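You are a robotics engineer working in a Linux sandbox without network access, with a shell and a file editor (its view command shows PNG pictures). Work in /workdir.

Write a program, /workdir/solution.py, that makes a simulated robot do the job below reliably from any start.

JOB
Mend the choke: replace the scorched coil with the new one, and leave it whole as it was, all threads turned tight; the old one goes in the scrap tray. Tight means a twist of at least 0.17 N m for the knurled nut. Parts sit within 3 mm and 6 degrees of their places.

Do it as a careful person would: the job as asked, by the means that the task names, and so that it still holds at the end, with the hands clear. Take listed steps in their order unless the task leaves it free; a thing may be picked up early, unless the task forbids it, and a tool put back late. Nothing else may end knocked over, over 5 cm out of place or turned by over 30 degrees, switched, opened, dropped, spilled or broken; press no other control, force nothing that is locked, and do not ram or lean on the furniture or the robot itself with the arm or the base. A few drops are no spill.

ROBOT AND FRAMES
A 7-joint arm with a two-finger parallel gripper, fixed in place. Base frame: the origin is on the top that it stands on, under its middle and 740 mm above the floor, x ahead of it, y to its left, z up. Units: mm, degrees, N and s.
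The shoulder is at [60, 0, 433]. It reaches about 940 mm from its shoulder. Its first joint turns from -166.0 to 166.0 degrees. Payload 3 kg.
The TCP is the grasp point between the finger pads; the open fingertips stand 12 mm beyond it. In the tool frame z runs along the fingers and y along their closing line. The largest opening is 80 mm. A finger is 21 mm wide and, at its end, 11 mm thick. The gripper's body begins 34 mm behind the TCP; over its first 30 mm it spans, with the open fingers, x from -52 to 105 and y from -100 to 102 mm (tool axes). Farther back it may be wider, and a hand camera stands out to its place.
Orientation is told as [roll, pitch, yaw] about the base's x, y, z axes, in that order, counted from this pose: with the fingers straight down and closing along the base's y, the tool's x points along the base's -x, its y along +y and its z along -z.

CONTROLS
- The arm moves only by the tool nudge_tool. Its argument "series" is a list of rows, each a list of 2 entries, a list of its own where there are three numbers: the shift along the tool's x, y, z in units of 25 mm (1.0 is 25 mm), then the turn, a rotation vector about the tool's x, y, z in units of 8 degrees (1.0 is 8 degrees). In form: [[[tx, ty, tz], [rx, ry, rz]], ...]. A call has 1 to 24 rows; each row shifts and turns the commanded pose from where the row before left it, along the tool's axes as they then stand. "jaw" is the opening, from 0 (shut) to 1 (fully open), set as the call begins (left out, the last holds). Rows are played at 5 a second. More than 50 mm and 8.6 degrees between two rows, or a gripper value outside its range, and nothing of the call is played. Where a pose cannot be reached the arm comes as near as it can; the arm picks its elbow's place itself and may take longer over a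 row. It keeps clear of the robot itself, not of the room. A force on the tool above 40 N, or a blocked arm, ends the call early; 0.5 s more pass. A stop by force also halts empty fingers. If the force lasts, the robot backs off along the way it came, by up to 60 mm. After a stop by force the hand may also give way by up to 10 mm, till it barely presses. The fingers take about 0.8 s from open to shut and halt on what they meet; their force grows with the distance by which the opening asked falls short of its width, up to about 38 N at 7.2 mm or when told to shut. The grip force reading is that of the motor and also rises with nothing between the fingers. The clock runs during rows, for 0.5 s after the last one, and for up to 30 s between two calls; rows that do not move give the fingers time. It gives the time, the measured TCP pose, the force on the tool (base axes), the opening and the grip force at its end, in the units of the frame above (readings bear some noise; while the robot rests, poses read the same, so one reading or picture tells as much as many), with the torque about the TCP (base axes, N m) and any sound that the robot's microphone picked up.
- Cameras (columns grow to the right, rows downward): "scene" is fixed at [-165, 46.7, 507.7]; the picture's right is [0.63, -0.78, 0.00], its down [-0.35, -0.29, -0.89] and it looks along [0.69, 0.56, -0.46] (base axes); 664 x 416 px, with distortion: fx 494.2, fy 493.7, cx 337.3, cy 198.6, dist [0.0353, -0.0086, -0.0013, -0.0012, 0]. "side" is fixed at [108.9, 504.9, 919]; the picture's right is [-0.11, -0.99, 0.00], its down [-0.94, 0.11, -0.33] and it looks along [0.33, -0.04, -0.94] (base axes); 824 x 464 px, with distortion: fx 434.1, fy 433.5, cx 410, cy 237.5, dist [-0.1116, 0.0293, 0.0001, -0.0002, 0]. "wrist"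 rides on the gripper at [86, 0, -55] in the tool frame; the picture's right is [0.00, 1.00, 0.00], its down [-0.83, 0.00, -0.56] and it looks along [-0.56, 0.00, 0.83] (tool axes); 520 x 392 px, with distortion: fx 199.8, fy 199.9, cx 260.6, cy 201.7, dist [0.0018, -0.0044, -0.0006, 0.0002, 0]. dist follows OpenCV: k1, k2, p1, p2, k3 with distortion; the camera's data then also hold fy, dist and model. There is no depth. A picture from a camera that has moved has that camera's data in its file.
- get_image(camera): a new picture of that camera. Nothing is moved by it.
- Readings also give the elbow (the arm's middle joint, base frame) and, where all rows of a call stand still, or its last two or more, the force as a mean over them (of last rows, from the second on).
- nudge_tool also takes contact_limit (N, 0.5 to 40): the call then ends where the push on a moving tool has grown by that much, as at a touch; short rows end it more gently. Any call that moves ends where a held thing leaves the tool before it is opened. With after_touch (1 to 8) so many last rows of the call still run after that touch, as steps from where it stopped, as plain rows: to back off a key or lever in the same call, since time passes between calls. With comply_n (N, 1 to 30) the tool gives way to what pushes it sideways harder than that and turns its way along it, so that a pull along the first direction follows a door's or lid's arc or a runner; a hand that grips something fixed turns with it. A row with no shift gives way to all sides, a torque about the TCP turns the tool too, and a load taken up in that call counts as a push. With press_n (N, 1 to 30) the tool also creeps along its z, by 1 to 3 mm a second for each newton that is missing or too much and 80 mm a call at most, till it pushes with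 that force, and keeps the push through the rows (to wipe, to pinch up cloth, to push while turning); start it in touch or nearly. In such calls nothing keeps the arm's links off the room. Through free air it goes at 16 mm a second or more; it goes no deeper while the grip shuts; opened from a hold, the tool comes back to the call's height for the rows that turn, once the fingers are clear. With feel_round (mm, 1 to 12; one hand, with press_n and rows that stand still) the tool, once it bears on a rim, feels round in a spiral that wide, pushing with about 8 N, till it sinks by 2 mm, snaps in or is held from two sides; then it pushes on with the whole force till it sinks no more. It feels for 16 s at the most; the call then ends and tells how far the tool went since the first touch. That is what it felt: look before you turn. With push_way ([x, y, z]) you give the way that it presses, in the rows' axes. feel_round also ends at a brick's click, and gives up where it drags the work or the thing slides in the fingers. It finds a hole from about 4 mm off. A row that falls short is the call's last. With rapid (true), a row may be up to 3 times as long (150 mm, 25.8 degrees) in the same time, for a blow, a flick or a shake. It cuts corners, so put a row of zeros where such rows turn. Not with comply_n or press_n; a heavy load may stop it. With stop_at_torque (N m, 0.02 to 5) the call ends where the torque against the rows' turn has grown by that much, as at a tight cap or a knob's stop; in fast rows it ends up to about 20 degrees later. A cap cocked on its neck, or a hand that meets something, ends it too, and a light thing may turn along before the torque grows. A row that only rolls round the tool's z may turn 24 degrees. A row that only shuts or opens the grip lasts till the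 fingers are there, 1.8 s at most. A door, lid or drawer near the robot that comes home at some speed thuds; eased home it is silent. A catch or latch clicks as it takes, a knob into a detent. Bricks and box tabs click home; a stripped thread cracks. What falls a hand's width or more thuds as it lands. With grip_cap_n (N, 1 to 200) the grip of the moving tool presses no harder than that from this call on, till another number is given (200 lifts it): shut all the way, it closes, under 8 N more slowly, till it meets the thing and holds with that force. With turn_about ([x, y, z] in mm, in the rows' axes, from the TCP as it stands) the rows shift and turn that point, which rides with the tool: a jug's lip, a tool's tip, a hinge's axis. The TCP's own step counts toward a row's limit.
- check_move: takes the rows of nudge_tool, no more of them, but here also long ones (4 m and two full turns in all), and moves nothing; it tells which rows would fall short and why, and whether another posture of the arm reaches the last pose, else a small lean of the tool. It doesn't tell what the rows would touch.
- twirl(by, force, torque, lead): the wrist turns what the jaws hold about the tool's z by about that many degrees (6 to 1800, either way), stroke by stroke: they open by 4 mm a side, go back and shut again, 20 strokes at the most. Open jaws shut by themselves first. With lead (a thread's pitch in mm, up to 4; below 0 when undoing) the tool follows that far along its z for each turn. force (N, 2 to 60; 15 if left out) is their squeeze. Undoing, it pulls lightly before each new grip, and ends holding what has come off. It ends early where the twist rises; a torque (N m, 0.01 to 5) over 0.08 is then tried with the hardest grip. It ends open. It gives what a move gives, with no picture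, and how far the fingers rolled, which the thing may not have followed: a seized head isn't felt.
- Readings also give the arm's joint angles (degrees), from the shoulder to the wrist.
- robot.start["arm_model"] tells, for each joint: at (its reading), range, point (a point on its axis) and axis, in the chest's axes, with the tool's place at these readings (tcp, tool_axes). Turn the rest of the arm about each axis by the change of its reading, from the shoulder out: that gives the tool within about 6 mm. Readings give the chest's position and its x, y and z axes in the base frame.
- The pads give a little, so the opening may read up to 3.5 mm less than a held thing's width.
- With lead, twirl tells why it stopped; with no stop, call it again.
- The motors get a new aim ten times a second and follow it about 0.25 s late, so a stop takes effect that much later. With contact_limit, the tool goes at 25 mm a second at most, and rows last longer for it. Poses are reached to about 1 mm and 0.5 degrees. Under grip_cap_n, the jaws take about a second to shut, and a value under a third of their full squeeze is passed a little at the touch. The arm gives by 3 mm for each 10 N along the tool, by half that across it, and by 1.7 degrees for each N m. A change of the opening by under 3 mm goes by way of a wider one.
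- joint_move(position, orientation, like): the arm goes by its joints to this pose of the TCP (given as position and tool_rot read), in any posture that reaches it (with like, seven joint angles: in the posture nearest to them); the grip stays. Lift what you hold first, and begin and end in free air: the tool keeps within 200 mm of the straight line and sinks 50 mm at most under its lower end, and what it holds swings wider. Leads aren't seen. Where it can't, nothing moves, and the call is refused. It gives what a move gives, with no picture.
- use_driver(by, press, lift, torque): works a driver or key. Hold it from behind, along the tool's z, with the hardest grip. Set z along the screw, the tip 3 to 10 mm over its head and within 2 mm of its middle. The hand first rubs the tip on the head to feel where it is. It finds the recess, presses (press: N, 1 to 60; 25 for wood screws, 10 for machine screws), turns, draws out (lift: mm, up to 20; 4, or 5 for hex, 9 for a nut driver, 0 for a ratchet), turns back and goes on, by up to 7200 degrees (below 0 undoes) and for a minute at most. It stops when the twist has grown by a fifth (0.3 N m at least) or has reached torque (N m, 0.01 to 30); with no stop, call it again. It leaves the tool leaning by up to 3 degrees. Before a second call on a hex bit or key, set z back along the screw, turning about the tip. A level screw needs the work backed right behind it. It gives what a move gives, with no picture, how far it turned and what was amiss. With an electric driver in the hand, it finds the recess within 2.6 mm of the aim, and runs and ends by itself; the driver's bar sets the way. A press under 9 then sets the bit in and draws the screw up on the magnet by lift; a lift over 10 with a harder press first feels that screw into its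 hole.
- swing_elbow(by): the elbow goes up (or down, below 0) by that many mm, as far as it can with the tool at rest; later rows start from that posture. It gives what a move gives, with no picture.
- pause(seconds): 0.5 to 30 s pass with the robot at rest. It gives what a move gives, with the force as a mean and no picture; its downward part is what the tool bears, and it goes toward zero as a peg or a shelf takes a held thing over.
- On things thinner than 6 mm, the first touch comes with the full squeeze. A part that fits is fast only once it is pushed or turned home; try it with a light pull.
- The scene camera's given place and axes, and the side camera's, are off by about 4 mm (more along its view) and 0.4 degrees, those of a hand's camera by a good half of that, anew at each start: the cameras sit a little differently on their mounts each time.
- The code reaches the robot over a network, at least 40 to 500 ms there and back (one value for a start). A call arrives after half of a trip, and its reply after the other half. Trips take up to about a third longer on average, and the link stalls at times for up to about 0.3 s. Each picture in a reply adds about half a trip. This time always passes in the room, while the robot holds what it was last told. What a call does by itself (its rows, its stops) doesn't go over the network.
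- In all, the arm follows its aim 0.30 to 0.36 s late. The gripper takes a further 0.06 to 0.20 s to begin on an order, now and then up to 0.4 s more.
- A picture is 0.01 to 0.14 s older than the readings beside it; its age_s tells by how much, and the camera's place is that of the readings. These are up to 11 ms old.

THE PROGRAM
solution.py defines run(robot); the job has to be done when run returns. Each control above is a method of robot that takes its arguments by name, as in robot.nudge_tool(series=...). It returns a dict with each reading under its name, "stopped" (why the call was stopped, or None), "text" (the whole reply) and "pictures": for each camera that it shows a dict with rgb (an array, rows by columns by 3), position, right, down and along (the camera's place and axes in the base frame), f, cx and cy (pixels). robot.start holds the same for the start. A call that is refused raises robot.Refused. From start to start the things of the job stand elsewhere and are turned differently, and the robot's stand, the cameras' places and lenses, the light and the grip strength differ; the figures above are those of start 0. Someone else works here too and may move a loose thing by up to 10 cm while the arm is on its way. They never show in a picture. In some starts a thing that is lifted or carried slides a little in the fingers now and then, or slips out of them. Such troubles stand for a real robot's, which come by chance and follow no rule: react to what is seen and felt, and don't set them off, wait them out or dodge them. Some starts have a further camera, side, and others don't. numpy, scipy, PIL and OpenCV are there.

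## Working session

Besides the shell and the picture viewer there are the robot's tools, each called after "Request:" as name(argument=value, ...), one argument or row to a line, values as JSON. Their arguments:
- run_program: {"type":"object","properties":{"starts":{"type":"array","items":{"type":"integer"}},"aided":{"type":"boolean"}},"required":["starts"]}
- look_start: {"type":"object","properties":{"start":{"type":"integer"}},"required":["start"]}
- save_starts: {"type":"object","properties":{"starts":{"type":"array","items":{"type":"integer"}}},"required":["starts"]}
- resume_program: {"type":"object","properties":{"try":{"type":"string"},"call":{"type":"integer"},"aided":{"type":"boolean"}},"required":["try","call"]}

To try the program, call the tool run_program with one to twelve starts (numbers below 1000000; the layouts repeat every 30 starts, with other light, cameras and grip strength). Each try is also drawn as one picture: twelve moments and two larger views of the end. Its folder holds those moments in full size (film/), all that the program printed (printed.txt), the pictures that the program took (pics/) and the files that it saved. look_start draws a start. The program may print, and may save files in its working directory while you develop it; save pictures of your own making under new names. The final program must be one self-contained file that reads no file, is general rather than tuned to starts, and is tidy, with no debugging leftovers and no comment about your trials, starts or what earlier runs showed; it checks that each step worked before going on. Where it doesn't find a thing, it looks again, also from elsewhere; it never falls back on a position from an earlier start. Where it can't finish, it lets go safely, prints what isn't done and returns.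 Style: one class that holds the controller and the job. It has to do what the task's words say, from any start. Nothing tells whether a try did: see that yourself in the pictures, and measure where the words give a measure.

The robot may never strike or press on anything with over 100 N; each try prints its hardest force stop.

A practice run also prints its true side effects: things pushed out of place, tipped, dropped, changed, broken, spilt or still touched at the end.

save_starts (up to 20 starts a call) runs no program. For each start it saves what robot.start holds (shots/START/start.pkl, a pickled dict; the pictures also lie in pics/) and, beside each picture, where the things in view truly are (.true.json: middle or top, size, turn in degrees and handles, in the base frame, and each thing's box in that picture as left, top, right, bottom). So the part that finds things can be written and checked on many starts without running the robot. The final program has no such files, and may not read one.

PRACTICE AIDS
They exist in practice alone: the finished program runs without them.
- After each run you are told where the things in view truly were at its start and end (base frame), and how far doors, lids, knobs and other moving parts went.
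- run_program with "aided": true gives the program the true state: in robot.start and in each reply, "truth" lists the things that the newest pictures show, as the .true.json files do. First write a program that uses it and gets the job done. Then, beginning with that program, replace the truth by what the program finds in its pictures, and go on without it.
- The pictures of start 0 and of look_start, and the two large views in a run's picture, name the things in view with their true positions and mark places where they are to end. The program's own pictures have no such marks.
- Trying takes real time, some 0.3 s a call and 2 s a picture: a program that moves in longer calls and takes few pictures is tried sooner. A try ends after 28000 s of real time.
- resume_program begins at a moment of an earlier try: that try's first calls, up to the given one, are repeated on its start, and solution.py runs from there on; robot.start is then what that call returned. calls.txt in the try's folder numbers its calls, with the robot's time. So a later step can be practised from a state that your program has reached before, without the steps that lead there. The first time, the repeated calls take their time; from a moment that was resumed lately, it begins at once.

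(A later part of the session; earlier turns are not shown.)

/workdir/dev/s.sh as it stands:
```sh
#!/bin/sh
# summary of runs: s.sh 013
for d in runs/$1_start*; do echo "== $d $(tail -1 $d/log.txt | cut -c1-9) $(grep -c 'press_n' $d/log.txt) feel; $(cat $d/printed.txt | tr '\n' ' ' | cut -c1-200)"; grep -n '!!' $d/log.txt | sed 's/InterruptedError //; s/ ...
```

Request:
run_program(
  starts=[6,9,11,12,14,15,16,17,19,20],
  aided=true,
)

```text
start 6: the program ran to its end; ended at 488 s after 287 calls; force stops 0; side effects: ch scorched was dropped, not set down; picture: runs/019_start6/film.png
truly, at the start (base frame, mm): choke core middle [636.0, 442.0, 57.0], turned -132.0 degrees; red choke coil middle [676.0, 486.0, 39.0], turned -132.0 degrees; spacer ring middle [676.0, 486.0, 62.0], turned -132.0 degrees; new coil middle [324.0, 341.0, 17.0], turned -102.0 degrees; spacer ring middle [636.0, 442.0, 62.0], turned -132.0 degrees; blue choke coil middle [595.0, 398.0, 39.0], turned -132.0 degrees; spacer ring middle [595.0, 398.0, 62.0], turned -132.0 degrees; iron yoke middle [636.0, 442.0, 74.0], turned -132.0 degrees; insulating bar middle [636.0, 442.0, 86.0], turned -132.0 degrees; clamp bar middle [636.0, 442.0, 96.0], turned -132.0 degrees; knurled nut middle [705.0, 517.0, 111.0], turned -132.0 degrees; knurled nut middle [567.0, 367.0, 111.0], turned -132.0 degrees; scorched coil middle [636.0, 442.0, 39.0], turned -132.0 degrees; scrap tray top [459.0, 303.0, 4.0], turned -116.0 degrees; scrap tray middle [459.0, 303.0, 15.0], turned -116.0 degrees
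truly, at the end (base frame, mm): choke core middle [627.0, 372.0, 57.0], turned -111.0 degrees; red choke coil middle [649.0, 428.0, 39.0], turned -109.0 degrees; spacer ring middle [649.0, 428.0, 62.0], turned -108.0 degrees; new coil middle [329.0, 344.0, 17.0], turned -100.0 degrees; spacer ring middle [512.0, 362.0, 6.0], turned 129.0 degrees; blue choke coil middle [606.0, 315.0, 39.0], turned -111.0 degrees; spacer ring middle [606.0, 315.0, 62.0], turned -114.0 degrees; iron yoke middle [575.0, 385.0, 27.0], turned -35.0 degrees; insulating bar middle [511.0, 441.0, 5.0], turned -138.0 degrees; clamp bar middle [518.0, 479.0, 5.0], turned -138.0 degrees; knurled nut middle [614.0, 441.0, 24.0], turned 7.0 degrees; knurled nut middle [664.0, 317.0, 13.0], turned 150.0 degrees; scorched coil middle [555.0, 361.0, 21.0], turned -109.0 degrees; scrap tray top [376.0, 243.0, 4.0], turned -144.0 degrees; scrap tray middle [376.0, 243.0, 15.0], turned -144.0 degrees
The choke is mended and the scorched coil is in the tray.

start 9: the program ran to its end; ended at 553 s after 313 calls; force stops 0; side effects: none; picture: runs/019_start9/film.png
truly, at the start (base frame, mm): choke core middle [583.0, 538.0, 57.0], turned -97.0 degrees; red choke coil middle [590.0, 598.0, 39.0], turned -97.0 degrees; spacer ring middle [590.0, 598.0, 62.0], turned -97.0 degrees; new coil middle [335.0, 443.0, 17.0], turned -53.0 degrees; spacer ring middle [583.0, 538.0, 62.0], turned -97.0 degrees; blue choke coil middle [576.0, 479.0, 39.0], turned -97.0 degrees; spacer ring middle [576.0, 479.0, 62.0], turned -97.0 degrees; iron yoke middle [583.0, 538.0, 74.0], turned -97.0 degrees; insulating bar middle [583.0, 538.0, 86.0], turned -97.0 degrees; clamp bar middle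 [583.0, 538.0, 96.0], turned -97.0 degrees; knurled nut middle [595.0, 639.0, 111.0], turned -97.0 degrees; knurled nut middle [571.0, 437.0, 111.0], turned -97.0 degrees; scorched coil middle [583.0, 538.0, 39.0], turned -97.0 degrees; scrap tray top [467.0, 344.0, 4.0], turned -113.0 degrees
truly, at the end (base frame, mm): choke core middle [604.0, 494.0, 57.0], turned -68.0 degrees; red choke coil middle [583.0, 549.0, 39.0], turned -68.0 degrees; spacer ring middle [583.0, 549.0, 62.0], turned -68.0 degrees; new coil middle [556.0, 489.0, 32.0], turned 89.0 degrees; spacer ring middle [544.0, 457.0, 16.0], turned -48.0 degrees; blue choke coil middle [627.0, 438.0, 39.0], turned -68.0 degrees; spacer ring middle [627.0, 438.0, 62.0], turned -68.0 degrees; iron yoke middle [515.0, 446.0, 14.0], turned -62.0 degrees; insulating bar middle [500.0, 419.0, 5.0], turned -54.0 degrees; clamp bar middle [539.0, 488.0, 5.0], turned -73.0 degrees; knurled nut middle [436.0, 547.0, 10.0], turned 11.0 degrees; knurled nut middle [607.0, 320.0, 10.0], turned -101.0 degrees; scorched coil middle [541.0, 415.0, 40.0], turned -71.0 degrees; scrap tray top [448.0, 333.0, 4.0], turned -117.0 degrees; scrap tray middle [448.0, 333.0, 15.0], turned -117.0 degrees; leaflet middle [775.0, 280.0, 133.0], turned -154.0 degrees
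The choke is mended and the scorched coil is in the tray.

start 11: the program ran to its end; ended at 384 s after 200 calls; force stops 0; side effects: ch yellow on the floor; picture: runs/019_start11/film.png
truly, at the start (base frame, mm): choke core middle [597.0, 405.0, 57.0], turned -169.0 degrees; red choke coil middle [656.0, 417.0, 39.0], turned -169.0 degrees; spacer ring middle [656.0, 417.0, 62.0], turned -169.0 degrees; new coil middle [373.0, 417.0, 17.0], turned -22.0 degrees; spacer ring middle [597.0, 405.0, 62.0], turned -169.0 degrees; blue choke coil middle [538.0, 393.0, 39.0], turned -169.0 degrees; spacer ring middle [538.0, 393.0, 62.0], turned -169.0 degrees; iron yoke middle [597.0, 405.0, 74.0], turned -169.0 degrees; insulating bar middle [597.0, 405.0, 86.0], turned -169.0 degrees; clamp bar middle [597.0, 405.0, 96.0], turned -169.0 degrees; knurled nut middle [697.0, 425.0, 111.0], turned -169.0 degrees; knurled nut middle [497.0, 385.0, 111.0], turned -169.0 degrees; scorched coil middle [597.0, 405.0, 39.0], turned -169.0 degrees; scrap tray top [424.0, 197.0, 4.0], turned -158.0 degrees
truly, at the end (base frame, mm): choke core middle [597.0, 405.0, 57.0], turned -169.0 degrees; red choke coil middle [656.0, 417.0, 39.0], turned -169.0 degrees; spacer ring middle [656.0, 417.0, 62.0], turned -169.0 degrees; new coil middle [2177.0, 3205.0, -718.0], turned -136.0 degrees; spacer ring middle [597.0, 405.0, 62.0], turned -169.0 degrees; blue choke coil middle [538.0, 393.0, 39.0], turned -169.0 degrees; spacer ring middle [538.0, 393.0, 62.0], turned -169.0 degrees; iron yoke middle [597.0, 405.0, 74.0], turned -169.0 degrees; insulating bar middle [597.0, 405.0, 86.0], turned -169.0 degrees; clamp bar middle [597.0, 405.0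, 96.0], turned -169.0 degrees; knurled nut middle [568.0, 454.0, 10.0], turned 92.0 degrees; knurled nut middle [484.0, 550.0, 12.0], turned 106.0 degrees; scorched coil middle [597.0, 405.0, 39.0], turned -169.0 degrees; scrap tray top [424.0, 197.0, 4.0], turned -158.0 degrees; scrap tray middle [424.0, 197.0, 15.0], turned -158.0 degrees; leaflet middle [734.0, 148.0, 133.0], turned -126.0 degrees
The choke is mended and the scorched coil is in the tray.

start 12: the program ran to its end; ended at 531 s after 282 calls; force stops 0; side effects: ch nut2 on the floor; picture: runs/019_start12/film.png
truly, at the start (base frame, mm): choke core middle [52.0, 729.0, 57.0], turned -118.0 degrees; red choke coil middle [80.0, 782.0, 39.0], turned -118.0 degrees; spacer ring middle [80.0, 782.0, 62.0], turned -118.0 degrees; new coil middle [13.0, 549.0, 17.0], turned -30.0 degrees; spacer ring middle [52.0, 729.0, 62.0], turned -118.0 degrees; blue choke coil middle [24.0, 676.0, 39.0], turned -118.0 degrees; spacer ring middle [24.0, 676.0, 62.0], turned -118.0 degrees; iron yoke middle [52.0, 729.0, 74.0], turned -118.0 degrees; insulating bar middle [52.0, 729.0, 86.0], turned -118.0 degrees; clamp bar middle [52.0, 729.0, 96.0], turned -118.0 degrees; knurled nut middle [100.0, 819.0, 111.0], turned -118.0 degrees; knurled nut middle [4.0, 639.0, 111.0], turned -118.0 degrees; scorched coil middle [52.0, 729.0, 39.0], turned -118.0 degrees; scrap tray top [91.0, 421.0, 4.0], turned -94.0 degrees
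truly, at the end (base frame, mm): choke core middle [88.0, 695.0, 57.0], turned -151.0 degrees; red choke coil middle [141.0, 723.0, 39.0], turned -151.0 degrees; spacer ring middle [141.0, 723.0, 62.0], turned -151.0 degrees; new coil middle [89.0, 656.0, 35.0], turned 39.0 degrees; spacer ring middle [134.0, 589.0, 6.0], turned -142.0 degrees; blue choke coil middle [35.0, 665.0, 39.0], turned -146.0 degrees; spacer ring middle [35.0, 665.0, 62.0], turned -146.0 degrees; iron yoke middle [95.0, 626.0, 17.0], turned -145.0 degrees; insulating bar middle [163.0, 578.0, 5.0], turned -133.0 degrees; clamp bar middle [111.0, 633.0, 5.0], turned -148.0 degrees; knurled nut middle [252.0, 777.0, 12.0], turned 24.0 degrees; knurled nut middle [-1248.0, 572.0, -727.0], turned -162.0 degrees; scorched coil middle [117.0, 596.0, 32.0], turned 107.0 degrees; scrap tray top [91.0, 421.0, 4.0], turned -94.0 degrees; scrap tray middle [91.0, 421.0, 15.0], turned -94.0 degrees; leaflet middle [357.0, 800.0, 133.0], turned -74.0 degrees
The choke is mended and the scorched coil is in the tray.

start 14: the program ran to its end; ended at 452 s after 269 calls; force stops 0; side effects: ch scorched was dropped, not set down; picture: runs/019_start14/film.png
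truly, at the start (base frame, mm): choke core middle [555.0, 515.0, 57.0], turned -139.0 degrees; red choke coil middle [601.0, 554.0, 39.0], turned -139.0 degrees; spacer ring middle [601.0, 554.0, 62.0], turned -139.0 degrees; new coil middle [392.0, 404.0, 17.0], turned -103.0 degrees; spacer ring middle [555.0, 515.0, 62.0], turned -139.0 degrees; blue choke coil middle [510.0, 476.0, 39.0], turned -139.0 degrees; spacer ring middle [510.0, 476.0, 62.0], turned -139.0 degrees; iron yoke middle [555.0, 515.0, 74.0], turned -139.0 degrees; insulating bar middle [555.0, 515.0, 86.0], turned -139.0 degrees; clamp bar middle [555.0, 515.0, 96.0], turned -139.0 degrees; knurled nut middle [633.0, 581.0, 111.0], turned -139.0 degrees; knurled nut middle [478.0, 448.0, 111.0], turned -139.0 degrees; scorched coil middle [555.0, 515.0, 39.0], turned -139.0 degrees; scrap tray top [340.0, 289.0, 4.0], turned -131.0 degrees; scrap tray middle [340.0, 289.0, 15.0], turned -131.0 degrees
truly, at the end (base frame, mm): choke core middle [559.0, 436.0, 57.0], turned -139.0 degrees; red choke coil middle [604.0, 475.0, 39.0], turned -139.0 degrees; spacer ring middle [604.0, 475.0, 62.0], turned -139.0 degrees; new coil middle [492.0, 458.0, 22.0], turned -49.0 degrees; spacer ring middle [454.0, 448.0, 6.0], turned -65.0 degrees; blue choke coil middle [513.0, 396.0, 39.0], turned -139.0 degrees; spacer ring middle [513.0, 396.0, 62.0], turned -139.0 degrees; iron yoke middle [352.0, 475.0, 7.0], turned -151.0 degrees; insulating bar middle [562.0, 360.0, 5.0], turned -144.0 degrees; clamp bar middle [476.0, 525.0, 5.0], turned -140.0 degrees; knurled nut middle [631.0, 383.0, 11.0], turned -52.0 degrees; knurled nut middle [480.0, 587.0, 10.0], turned -4.0 degrees; scorched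 coil middle [534.0, 518.0, 17.0], turned 110.0 degrees; scrap tray top [340.0, 289.0, 4.0], turned -131.0 degrees; leaflet middle [764.0, 372.0, 133.0], turned -130.0 degrees; scrap tray middle [340.0, 289.0, 15.0], turned -131.0 degrees
The choke is mended and the scorched coil is in the tray.

start 15: the program ran to its end; ended at 426 s after 268 calls; force stops 0; side effects: none; picture: runs/019_start15/film.png
truly, at the start (base frame, mm): choke core middle [619.0, 471.0, 57.0], turned -136.0 degrees; red choke coil middle [662.0, 512.0, 39.0], turned -136.0 degrees; spacer ring middle [662.0, 512.0, 62.0], turned -136.0 degrees; new coil middle [407.0, 403.0, 17.0], turned 70.0 degrees; spacer ring middle [619.0, 471.0, 62.0], turned -136.0 degrees; blue choke coil middle [576.0, 429.0, 39.0], turned -136.0 degrees; spacer ring middle [576.0, 429.0, 62.0], turned -136.0 degrees; iron yoke middle [619.0, 471.0, 74.0], turned -136.0 degrees; insulating bar middle [619.0, 471.0, 86.0], turned -136.0 degrees; clamp bar middle [619.0, 471.0, 96.0], turned -136.0 degrees; knurled nut middle [692.0, 542.0, 111.0], turned -136.0 degrees; knurled nut middle [546.0, 399.0, 111.0], turned -136.0 degrees; scorched coil middle [619.0, 471.0, 39.0], turned -136.0 degrees; scrap tray top [460.0, 247.0, 4.0], turned -133.0 degrees; scrap tray middle [460.0, 247.0, 15.0], turned -133.0 degrees
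truly, at the end (base frame, mm): choke core middle [567.0, 419.0, 57.0], turned -136.0 degrees; red choke coil middle [610.0, 461.0, 39.0], turned -136.0 degrees; spacer ring middle [610.0, 461.0, 62.0], turned -136.0 degrees; new coil middle [470.0, 396.0, 23.0], turned 105.0 degrees; spacer ring middle [511.0, 448.0, 16.0], turned -19.0 degrees; blue choke coil middle [524.0, 377.0, 39.0], turned -136.0 degrees; spacer ring middle [524.0, 377.0, 62.0], turned -138.0 degrees; iron yoke middle [490.0, 470.0, 7.0], turned -151.0 degrees; insulating bar middle [479.0, 508.0, 5.0], turned -143.0 degrees; clamp bar middle [623.0, 359.0, 5.0], turned -131.0 degrees; knurled nut middle [609.0, 378.0, 12.0], turned 48.0 degrees; knurled nut middle [464.0, 196.0, 17.0], turned 153.0 degrees; scorched coil middle [596.0, 370.0, 32.0], turned -94.0 degrees; scrap tray top [460.0, 247.0, 4.0], turned -132.0 degrees; scrap tray middle [460.0, 247.0, 15.0], turned -132.0 degrees; leaflet middle [791.0, 212.0, 133.0], turned -146.0 degrees
The choke is mended and the scorched coil is in the tray.

start 16: the program ran to its end; ended at 106 s after 62 calls; force stops 0; side effects: none; picture: runs/019_start16/film.png
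truly, at the start (base frame, mm): choke core middle [644.0, 508.0, 57.0], turned -124.0 degrees; red choke coil middle [678.0, 558.0, 39.0], turned -124.0 degrees; spacer ring middle [678.0, 558.0, 62.0], turned -124.0 degrees; new coil middle [431.0, 401.0, 17.0], turned 175.0 degrees; spacer ring middle [644.0, 508.0, 62.0], turned -124.0 degrees; blue choke coil middle [610.0, 458.0, 39.0], turned -124.0 degrees; spacer ring middle [610.0, 458.0, 62.0], turned -124.0 degrees; iron yoke middle [644.0, 508.0, 74.0], turned -124.0 degrees; insulating bar middle [644.0, 508.0, 86.0], turned -124.0 degrees; clamp bar middle [644.0, 508.0, 96.0], turned -124.0 degrees; knurled nut middle [702.0, 592.0, 111.0], turned -124.0 degrees; knurled nut middle [587.0, 424.0, 111.0], turned -124.0 degrees; scorched coil middle [644.0, 508.0, 39.0], turned -124.0 degrees; scrap tray top [375.0, 219.0, 4.0], turned -163.0 degrees; scrap tray middle [375.0, 219.0, 15.0], turned -163.0 degrees
truly, at the end (base frame, mm): choke core middle [644.0, 508.0, 57.0], turned -124.0 degrees; red choke coil middle [678.0, 558.0, 39.0], turned -124.0 degrees; spacer ring middle [678.0, 558.0, 62.0], turned -124.0 degrees; new coil middle [431.0, 401.0, 17.0], turned 175.0 degrees; spacer ring middle [644.0, 508.0, 62.0], turned -124.0 degrees; blue choke coil middle [610.0, 458.0, 39.0], turned -124.0 degrees; spacer ring middle [610.0, 458.0, 62.0], turned -124.0 degrees; iron yoke middle [644.0, 508.0, 74.0], turned -124.0 degrees; insulating bar middle [644.0, 508.0, 86.0], turned -124.0 degrees; clamp bar middle [644.0, 508.0, 96.0], turned -124.0 degrees; knurled nut middle [702.0, 592.0, 111.0], turned -124.0 degrees; knurled nut middle [587.0, 424.0, 111.0], turned -124.0 degrees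; scorched coil middle [644.0, 508.0, 39.0], turned -124.0 degrees; scrap tray top [375.0, 219.0, 4.0], turned -163.0 degrees; wire reel middle [276.0, -361.0, 40.0], turned -115.0 degrees; spacer sleeve middle [23.0, -260.0, 26.0], turned -135.0 degrees
Not done: survey, and all that follows it: the choke, the new coil and the tray were not all found.

start 17: the program ran to its end; ended at 444 s after 243 calls; force stops 0; side effects: ch scorched was dropped, not set down; picture: runs/019_start17/film.png
truly, at the start (base frame, mm): choke core middle [590.0, 374.0, 57.0], turned -116.0 degrees; red choke coil middle [617.0, 428.0, 39.0], turned -116.0 degrees; spacer ring middle [617.0, 428.0, 62.0], turned -116.0 degrees; new coil middle [352.0, 460.0, 17.0], turned -96.0 degrees; spacer ring middle [590.0, 374.0, 62.0], turned -116.0 degrees; blue choke coil middle [564.0, 320.0, 39.0], turned -116.0 degrees; spacer ring middle [564.0, 320.0, 62.0], turned -116.0 degrees; iron yoke middle [590.0, 374.0, 74.0], turned -116.0 degrees; insulating bar middle [590.0, 374.0, 86.0], turned -116.0 degrees; clamp bar middle [590.0, 374.0, 96.0], turned -116.0 degrees; knurled nut middle [635.0, 465.0, 111.0], turned -116.0 degrees; knurled nut middle [545.0, 283.0, 111.0], turned -116.0 degrees; scorched coil middle [590.0, 374.0, 39.0], turned -116.0 degrees; scrap tray top [346.0, 246.0, 4.0], turned -151.0 degrees; scrap tray middle [346.0, 246.0, 15.0], turned -151.0 degrees
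truly, at the end (base frame, mm): choke core middle [590.0, 374.0, 57.0], turned -116.0 degrees; red choke coil middle [617.0, 427.0, 39.0], turned -116.0 degrees; spacer ring middle [617.0, 427.0, 62.0], turned -116.0 degrees; new coil middle [517.0, 439.0, 25.0], turned 17.0 degrees; spacer ring middle [499.0, 323.0, 9.0], turned -110.0 degrees; blue choke coil middle [564.0, 320.0, 39.0], turned -116.0 degrees; spacer ring middle [564.0, 320.0, 62.0], turned -116.0 degrees; iron yoke middle [461.0, 368.0, 7.0], turned -135.0 degrees; insulating bar middle [502.0, 375.0, 5.0], turned -136.0 degrees; clamp bar middle [474.0, 453.0, 5.0], turned -128.0 degrees; knurled nut middle [603.0, 483.0, 20.0], turned 26.0 degrees; knurled nut middle [520.0, 142.0, 10.0], turned -9.0 degrees; scorched coil middle [517.0, 351.0, 24.0], turned -31.0 degrees; scrap tray top [346.0, 246.0, 4.0], turned -151.0 degrees; leaflet middle [814.0, 220.0, 133.0], turned -138.0 degrees; scrap tray middle [346.0, 246.0, 15.0], turned -151.0 degrees
The choke is mended and the scorched coil is in the tray.

start 19: the program ran to its end; ended at 412 s after 246 calls; force stops 0; side effects: none; picture: runs/019_start19/film.png
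truly, at the start (base frame, mm): choke core middle [241.0, 380.0, 57.0], turned 69.0 degrees; red choke coil middle [220.0, 324.0, 39.0], turned 69.0 degrees; spacer ring middle [220.0, 324.0, 62.0], turned 69.0 degrees; new coil middle [555.0, 489.0, 17.0], turned -54.0 degrees; spacer ring middle [241.0, 380.0, 62.0], turned 69.0 degrees; blue choke coil middle [263.0, 436.0, 39.0], turned 69.0 degrees; spacer ring middle [263.0, 436.0, 62.0], turned 69.0 degrees; iron yoke middle [241.0, 380.0, 74.0], turned 69.0 degrees; insulating bar middle [241.0, 380.0, 86.0], turned 69.0 degrees; clamp bar middle [241.0, 380.0, 96.0], turned 69.0 degrees; knurled nut middle [205.0, 285.0, 111.0], turned 69.0 degrees; knurled nut middle [278.0, 475.0, 111.0], turned 69.0 degrees; scorched coil middle [241.0, 380.0, 39.0], turned 69.0 degrees; scrap tray top [430.0, 524.0, 4.0], turned 121.0 degrees; leaflet middle [63.0, 530.0, 133.0], turned 41.0 degrees
truly, at the end (base frame, mm): choke core middle [241.0, 380.0, 57.0], turned 69.0 degrees; red choke coil middle [220.0, 324.0, 39.0], turned 69.0 degrees; spacer ring middle [220.0, 324.0, 62.0], turned 69.0 degrees; new coil middle [396.0, 422.0, 32.0], turned -84.0 degrees; spacer ring middle [288.0, 419.0, 14.0], turned -7.0 degrees; blue choke coil middle [262.0, 436.0, 39.0], turned 69.0 degrees; spacer ring middle [263.0, 435.0, 62.0], turned 71.0 degrees; iron yoke middle [295.0, 287.0, 12.0], turned 55.0 degrees; insulating bar middle [351.0, 388.0, 5.0], turned 38.0 degrees; clamp bar middle [373.0, 331.0, 5.0], turned 47.0 degrees; knurled nut middle [259.0, 281.0, 12.0], turned 69.0 degrees; knurled nut middle [355.0, 459.0, 10.0], turned -175.0 degrees; scorched coil middle [328.0, 430.0, 22.0], turned 69.0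 degrees; scrap tray top [433.0, 527.0, 4.0], turned 122.0 degrees; scrap tray middle [433.0, 527.0, 15.0], turned 122.0 degrees; leaflet middle [63.0, 530.0, 133.0], turned 41.0 degrees
The choke is mended and the scorched coil is in the tray.

start 20: the program ran to its end; ended at 450 s after 267 calls; force stops 0; side effects: none; picture: runs/019_start20/film.png
truly, at the start (base frame, mm): choke core middle [593.0, 497.0, 57.0], turned -111.0 degrees; red choke coil middle [615.0, 553.0, 39.0], turned -111.0 degrees; spacer ring middle [615.0, 553.0, 62.0], turned -111.0 degrees; new coil middle [317.0, 393.0, 17.0], turned 84.0 degrees; spacer ring middle [593.0, 497.0, 62.0], turned -111.0 degrees; blue choke coil middle [571.0, 441.0, 39.0], turned -111.0 degrees; spacer ring middle [571.0, 441.0, 62.0], turned -111.0 degrees; iron yoke middle [593.0, 497.0, 74.0], turned -111.0 degrees; insulating bar middle [593.0, 497.0, 86.0], turned -111.0 degrees; clamp bar middle [593.0, 497.0, 96.0], turned -111.0 degrees; knurled nut middle [630.0, 592.0, 111.0], turned -111.0 degrees; knurled nut middle [556.0, 402.0, 111.0], turned -111.0 degrees; scorched coil middle [593.0, 497.0, 39.0], turned -111.0 degrees; scrap tray top [433.0, 288.0, 4.0], turned -171.0 degrees; scrap tray middle [433.0, 288.0, 15.0], turned -171.0 degrees
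truly, at the end (base frame, mm): choke core middle [598.0, 409.0, 57.0], turned -111.0 degrees; red choke coil middle [619.0, 465.0, 39.0], turned -111.0 degrees; spacer ring middle [619.0, 465.0, 62.0], turned -111.0 degrees; new coil middle [537.0, 409.0, 22.0], turned -171.0 degrees; spacer ring middle [533.0, 497.0, 11.0], turned -71.0 degrees; blue choke coil middle [577.0, 353.0, 39.0], turned -111.0 degrees; spacer ring middle [577.0, 353.0, 62.0], turned -111.0 degrees; iron yoke middle [456.0, 314.0, 29.0], turned -116.0 degrees; insulating bar middle [608.0, 266.0, 5.0], turned -118.0 degrees; clamp bar middle [502.0, 456.0, 5.0], turned -94.0 degrees; knurled nut middle [585.0, 513.0, 15.0], turned 26.0 degrees; knurled nut middle [511.0, 334.0, 14.0], turned -20.0 degrees; scorched coil middle [516.0, 341.0, 32.0], turned -117.0 degrees; scrap tray top [430.0, 294.0, 4.0], turned -173.0 degrees; scrap tray middle [430.0, 294.0, 15.0], turned -173.0 degrees; leaflet middle [791.0, 221.0, 133.0], turned -117.0 degrees
The choke is mended and the scorched coil is in the tray.
```

```bash
cd /workdir && dev/s.sh 019 5 | cut -c1-150; grep -h DROP runs/019_start*/log.txt | sed 's/DROP //; s/  */ /g; s/\.0//g; s/knurled //; s/spacer //' | cut -c1-110
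```

```text
== runs/019_start11 cpu 41.41 0 feel; The choke is mended and the scorched coil is in the tray. 
188: !! the choke does not look the same from all sides
211: !! the choke was not where it had been
235: !! the choke is not where it was
258: !! the choke is not where it was
== runs/019_start12 cpu 39.60 0 feel; The choke is mended and the scorched coil is in the tray. 
== runs/019_start14 cpu 37.99 0 feel; The choke is mended and the scorched coil is in the tray. 
== runs/019_start15 cpu 37.35 0 feel; The choke is mended and the scorched coil is in the tray. 
== runs/019_start16 cpu 24.72 0 feel; Not done: survey, and all that follows it: the choke, the new coil and the tray were not all found. 
75: !! RuntimeError the choke, the new coil and the tray were not all found
== runs/019_start17 cpu 32.89 0 feel; The choke is mended and the scorched coil is in the tray. 
== runs/019_start19 cpu 34.00 0 feel; The choke is mended and the scorched coil is in the tray. 
== runs/019_start20 cpu 34.69 0 feel; The choke is mended and the scorched coil is in the tray. 
== runs/019_start6 cpu 40.43 0 feel; The choke is mended and the scorched coil is in the tray. 
== runs/019_start9 cpu 41.20 0 feel; The choke is mended and the scorched coil is in the tray. 
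nut from [-171.1 123.3 91.9] to [((-82, 164, 12), 55), ((102, 0, 111), 0)]
nut from [ 17.7 1.6 140. ] to [((-82, 164, 12), 55), ((19, 2, 111), 0)]
clamp bar from [-36. 47.2 139. ] to [((0, -1, 96), 0)]
new coil from [-78.4 30.8 141.4] to [((1731, 2182, -718), 90), ((2098, 2436, -718), 90)]
nut from [-123.5 9. 140.2] to [((-1226, 543, -727), 90), ((-1218, 542, -727), 90), ((103, 0, 111), 0)]
nut from [ 93.7 -17.4 138.4] to [((-1226, 543, -727), 90), ((184, -8, 12), 90)]
clamp bar from [ -9.6 -4.8 139.8] to [((-6, -66, 5), 0)]
insulating bar from [ 8.2 -136.2 59.4] to [((9, -139, 5), 0)]
iron yoke from [-42.7 -22.5 139.5] to [((-27, -64, 17), 180)]
ring from [ -11.6 -118.4 74.7] to [((-10, -112, 6), 0)]
scorched coil from [ -39.6 -103.1 82.4] to [((-22, -101, 32), 90)]
new coil from [-30.6 -37.7 114.9] to [((-17, -34, 35), 52)]
nut from [-158.2 36.7 120.7] to [((-159, 91, 44), 180), ((102, -0, 111), 0)]
nut from [ 20.8 -13.5 136.9] to [((-159, 91, 44), 180), ((19, -87, 11), 56)]
clamp bar from [ -7. 114.5 70.7] to [((-7, 114, 5), 0)]
insulating bar from [-49.5 -28.9 139.1] to [((-48, -60, 5), 180)]
iron yoke from [-146. 95.7 103.5] to [((-131, 165, 7), 180)]
ring from [-11.5 23.3 94.1] to [((-60, 81, 6), 180)]
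scorched coil from [-41.3 -3.4 142.3] to [((30, 76, 17), 180)]
new coil from [-51.1 7.2 116.2] to [((-36, 60, 22), 90)]
nut from [-206.6 -10.5 80.1] to [((-229, -89, 17), 90), ((102, -0, 111), 0)]
nut from [-24.3 -80.9 78.2] to [((-229, -89, 17), 90), ((-17, -49, 15), 143)]
clamp bar from [ -8.2 -8.1 139.4] to [((-3, -78, 5), 0)]
insulating bar from [-17.3 16.2 139.5] to [((-11, 69, 5), 0)]
iron yoke from [-28.4 17.6 138.9] to [((-20, 92, 12), 156)]
ring from [-9.7 91.7 94.1] to [((-21, 61, 17), 90)]
scorched coil from [-46.3 -2. 119.9] to [((-13, -55, 32), 145)]
new coil from [-50.6 39.7 100.4] to [((-86, 51, 23), 18)]
nut from [-106.7 63.5 125.9] to [((-239, -41, 10), 180), ((101, 0, 111), 0)]
nut from [ 89.9 50.4 137.3] to [((-239, -41, 10), 180), ((103, 37, 20), 93)]
clamp bar from [ 16. 42.6 124.7] to [((19, 137, 5), 0)]
insulating bar from [-52.6 6.2 138.2] to [((-42, 73, 5), 0)]
iron yoke from [-63.5 110.8 92.5] to [((-63, 111, 7), 0)]
ring from [-43.3 37.1 114.1] to [((-44, 42, 15), 41)]
scorched coil from [-20.4 23.6 117. ] to [((-48, 48, 28), 99)]
new coil from [-9.1 28.7 95.6] to [((25, 94, 25), 154)]
nut from [-29. -78.6 71.1] to [((-36, -60, 13), 90), ((102, -0, 111), 0)]
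nut from [115.7 -37.5 136.1] to [((-36, -60, 13), 90), ((105, -84, 10), 180)]
clamp bar from [ 2.5 -137.1 71.2] to [((2, -140, 5), 0)]
insulating bar from [ 52.3 -76.7 107. ] to [((54, -83, 9), 5)]
iron yoke from [-73.2 -99.2 83.1] to [((-68, -83, 12), 26)]
ring from [ 36.6 -58.5 93.9] to [((55, -37, 14), 180)]
scorched coil from [ 45.9 -44.8 116.2] to [((85, -97, 31), 84)]
new coil from [ 101.6 -121.3 82.1] to [((95, -130, 32), 90)]
nut from [-94.2 20.2 140.2] to [((-102, 49, 15), 147), ((101, -0, 111), 0)]
nut from [ 81.8 52.4 141.4] to [((-101, 50, 15), 147), ((93, 49, 15), 147)]
clamp bar from [ 7.8 110.3 84.6] to [((10, 106, 5), 0)]
insulating bar from [-139.8 2.9 138.3] to [((-131, -60, 5), 0)]
iron yoke from [-127.3 108.7 92. ] to [((-142, 116, 29), 14)]
ring from [ 3.4 22. 94.1] to [((15, 58, 10), 166)]
scorched coil from [-101.9 49.2 105.4] to [((-93, 53, 32), 25)]
new coil from [-20.4 47.2 94.2] to [((-22, 57, 22), 14)]
nut from [-137.3 67.6 110.9] to [((-38, -54, 13), 90), ((102, 1, 111), 0)]
nut from [ 61.6 56.1 123.6] to [((-38, -54, 13), 90), ((60, 37, 24), 131)]
clamp bar from [ 63. 139.2 68.9] to [((59, 135, 5), 0)]
insulating bar from [ 19.1 80. 106.9] to [((18, 80, 5), 0)]
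iron yoke from [-29.4 3.4 137.6] to [((-8, 53, 42), 66)]
ring from [-3.2 95.4 54.9] to [((-50, 104, 6), 180)]
scorched coil from [-36.1 53.2 97.1] to [((-36, 64, 21), 11)]
new coil from [-112.8 223.3 41.7] to [((-132, 269, 17), 0)]
nut from [-120.4 70.2 114.2] to [((-162, 61, 10), 180), ((102, 1, 111), 0)]
nut from [ 95.9 101.5 90.2] to [((-162, 61, 10), 180), ((112, 136, 10), 180)]
clamp bar from [ 18. 56.8 140.5] to [((18, 55, 10), 12)]
insulating bar from [-24.4 105.4 88.4] to [((-25, 90, 13), 14)]
iron yoke from [ -4.9 22.1 138.8] to [((-12, 99, 14), 175)]
ring from [-1.6 56.5 94.2] to [((-5, 69, 19), 20)]
scorched coil from [-54.6 91.3 58.4] to [((-50, 88, 40), 6)]
new coil from [ 5.7 42.9 92.2] to [((14, 46, 32), 23)]
```

```bash
cd /workdir && ls dev runs | head -120 && wc -l dev/*.py && cat dev/build.sh
```

```text
dev:
base.py
build.sh
ed.py
exp_drop.py
exp_hand.py
exp_survey.py
lay.py
mock.py
mont.py
old
ortho.py
p1_geom.py
p2_parts.py
p3_map.py
p4_job.py
rl.py
s.sh
spy.py
v.sh
vt.py

runs:
003_start0
004_start0
005_start0
006_start1
006_start16
006_start4
006_start7
007_start7
008_start7
009_start7
010_start13
010_start17
010_start26
010_start7
011_start12
011_start14
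011_start16
011_start19
011_start23
011_start27
011_start4
011_start5
011_start6
011_start7
011_start8
011_start9
012_start13
012_start7
013_start0
013_start1
013_start10
013_start12
013_start2
013_start3
013_start4
013_start5
013_start6
013_start7
013_start8
013_start9
014_start4
015_start12
016_start12
017_start12
018_start12
019_start11
019_start12
019_start14
019_start15
019_start16
019_start17
019_start19
019_start20
019_start6
019_start9
   59 dev/base.py
   15 dev/ed.py
   39 dev/exp_drop.py
   35 dev/exp_hand.py
   35 dev/exp_survey.py
   16 dev/lay.py
   26 dev/mock.py
    8 dev/mont.py
   17 dev/ortho.py
  367 dev/p1_geom.py
   72 dev/p2_parts.py
  134 dev/p3_map.py
  950 dev/p4_job.py
   17 dev/rl.py
   77 dev/spy.py
   35 dev/vt.py
 1902 total
#!/bin/sh
cd /workdir/dev
if [ "$1" = final ]; then cat p1_geom.py p2_parts.py p3_map.py p4_job.py > ../solution.py
else cat p1_geom.py p2_parts.py p3_map.py p4_job.py spy.py > ../solution.py; fi
python3 -c "import ast;ast.parse(open('../solution.py').read())"
```

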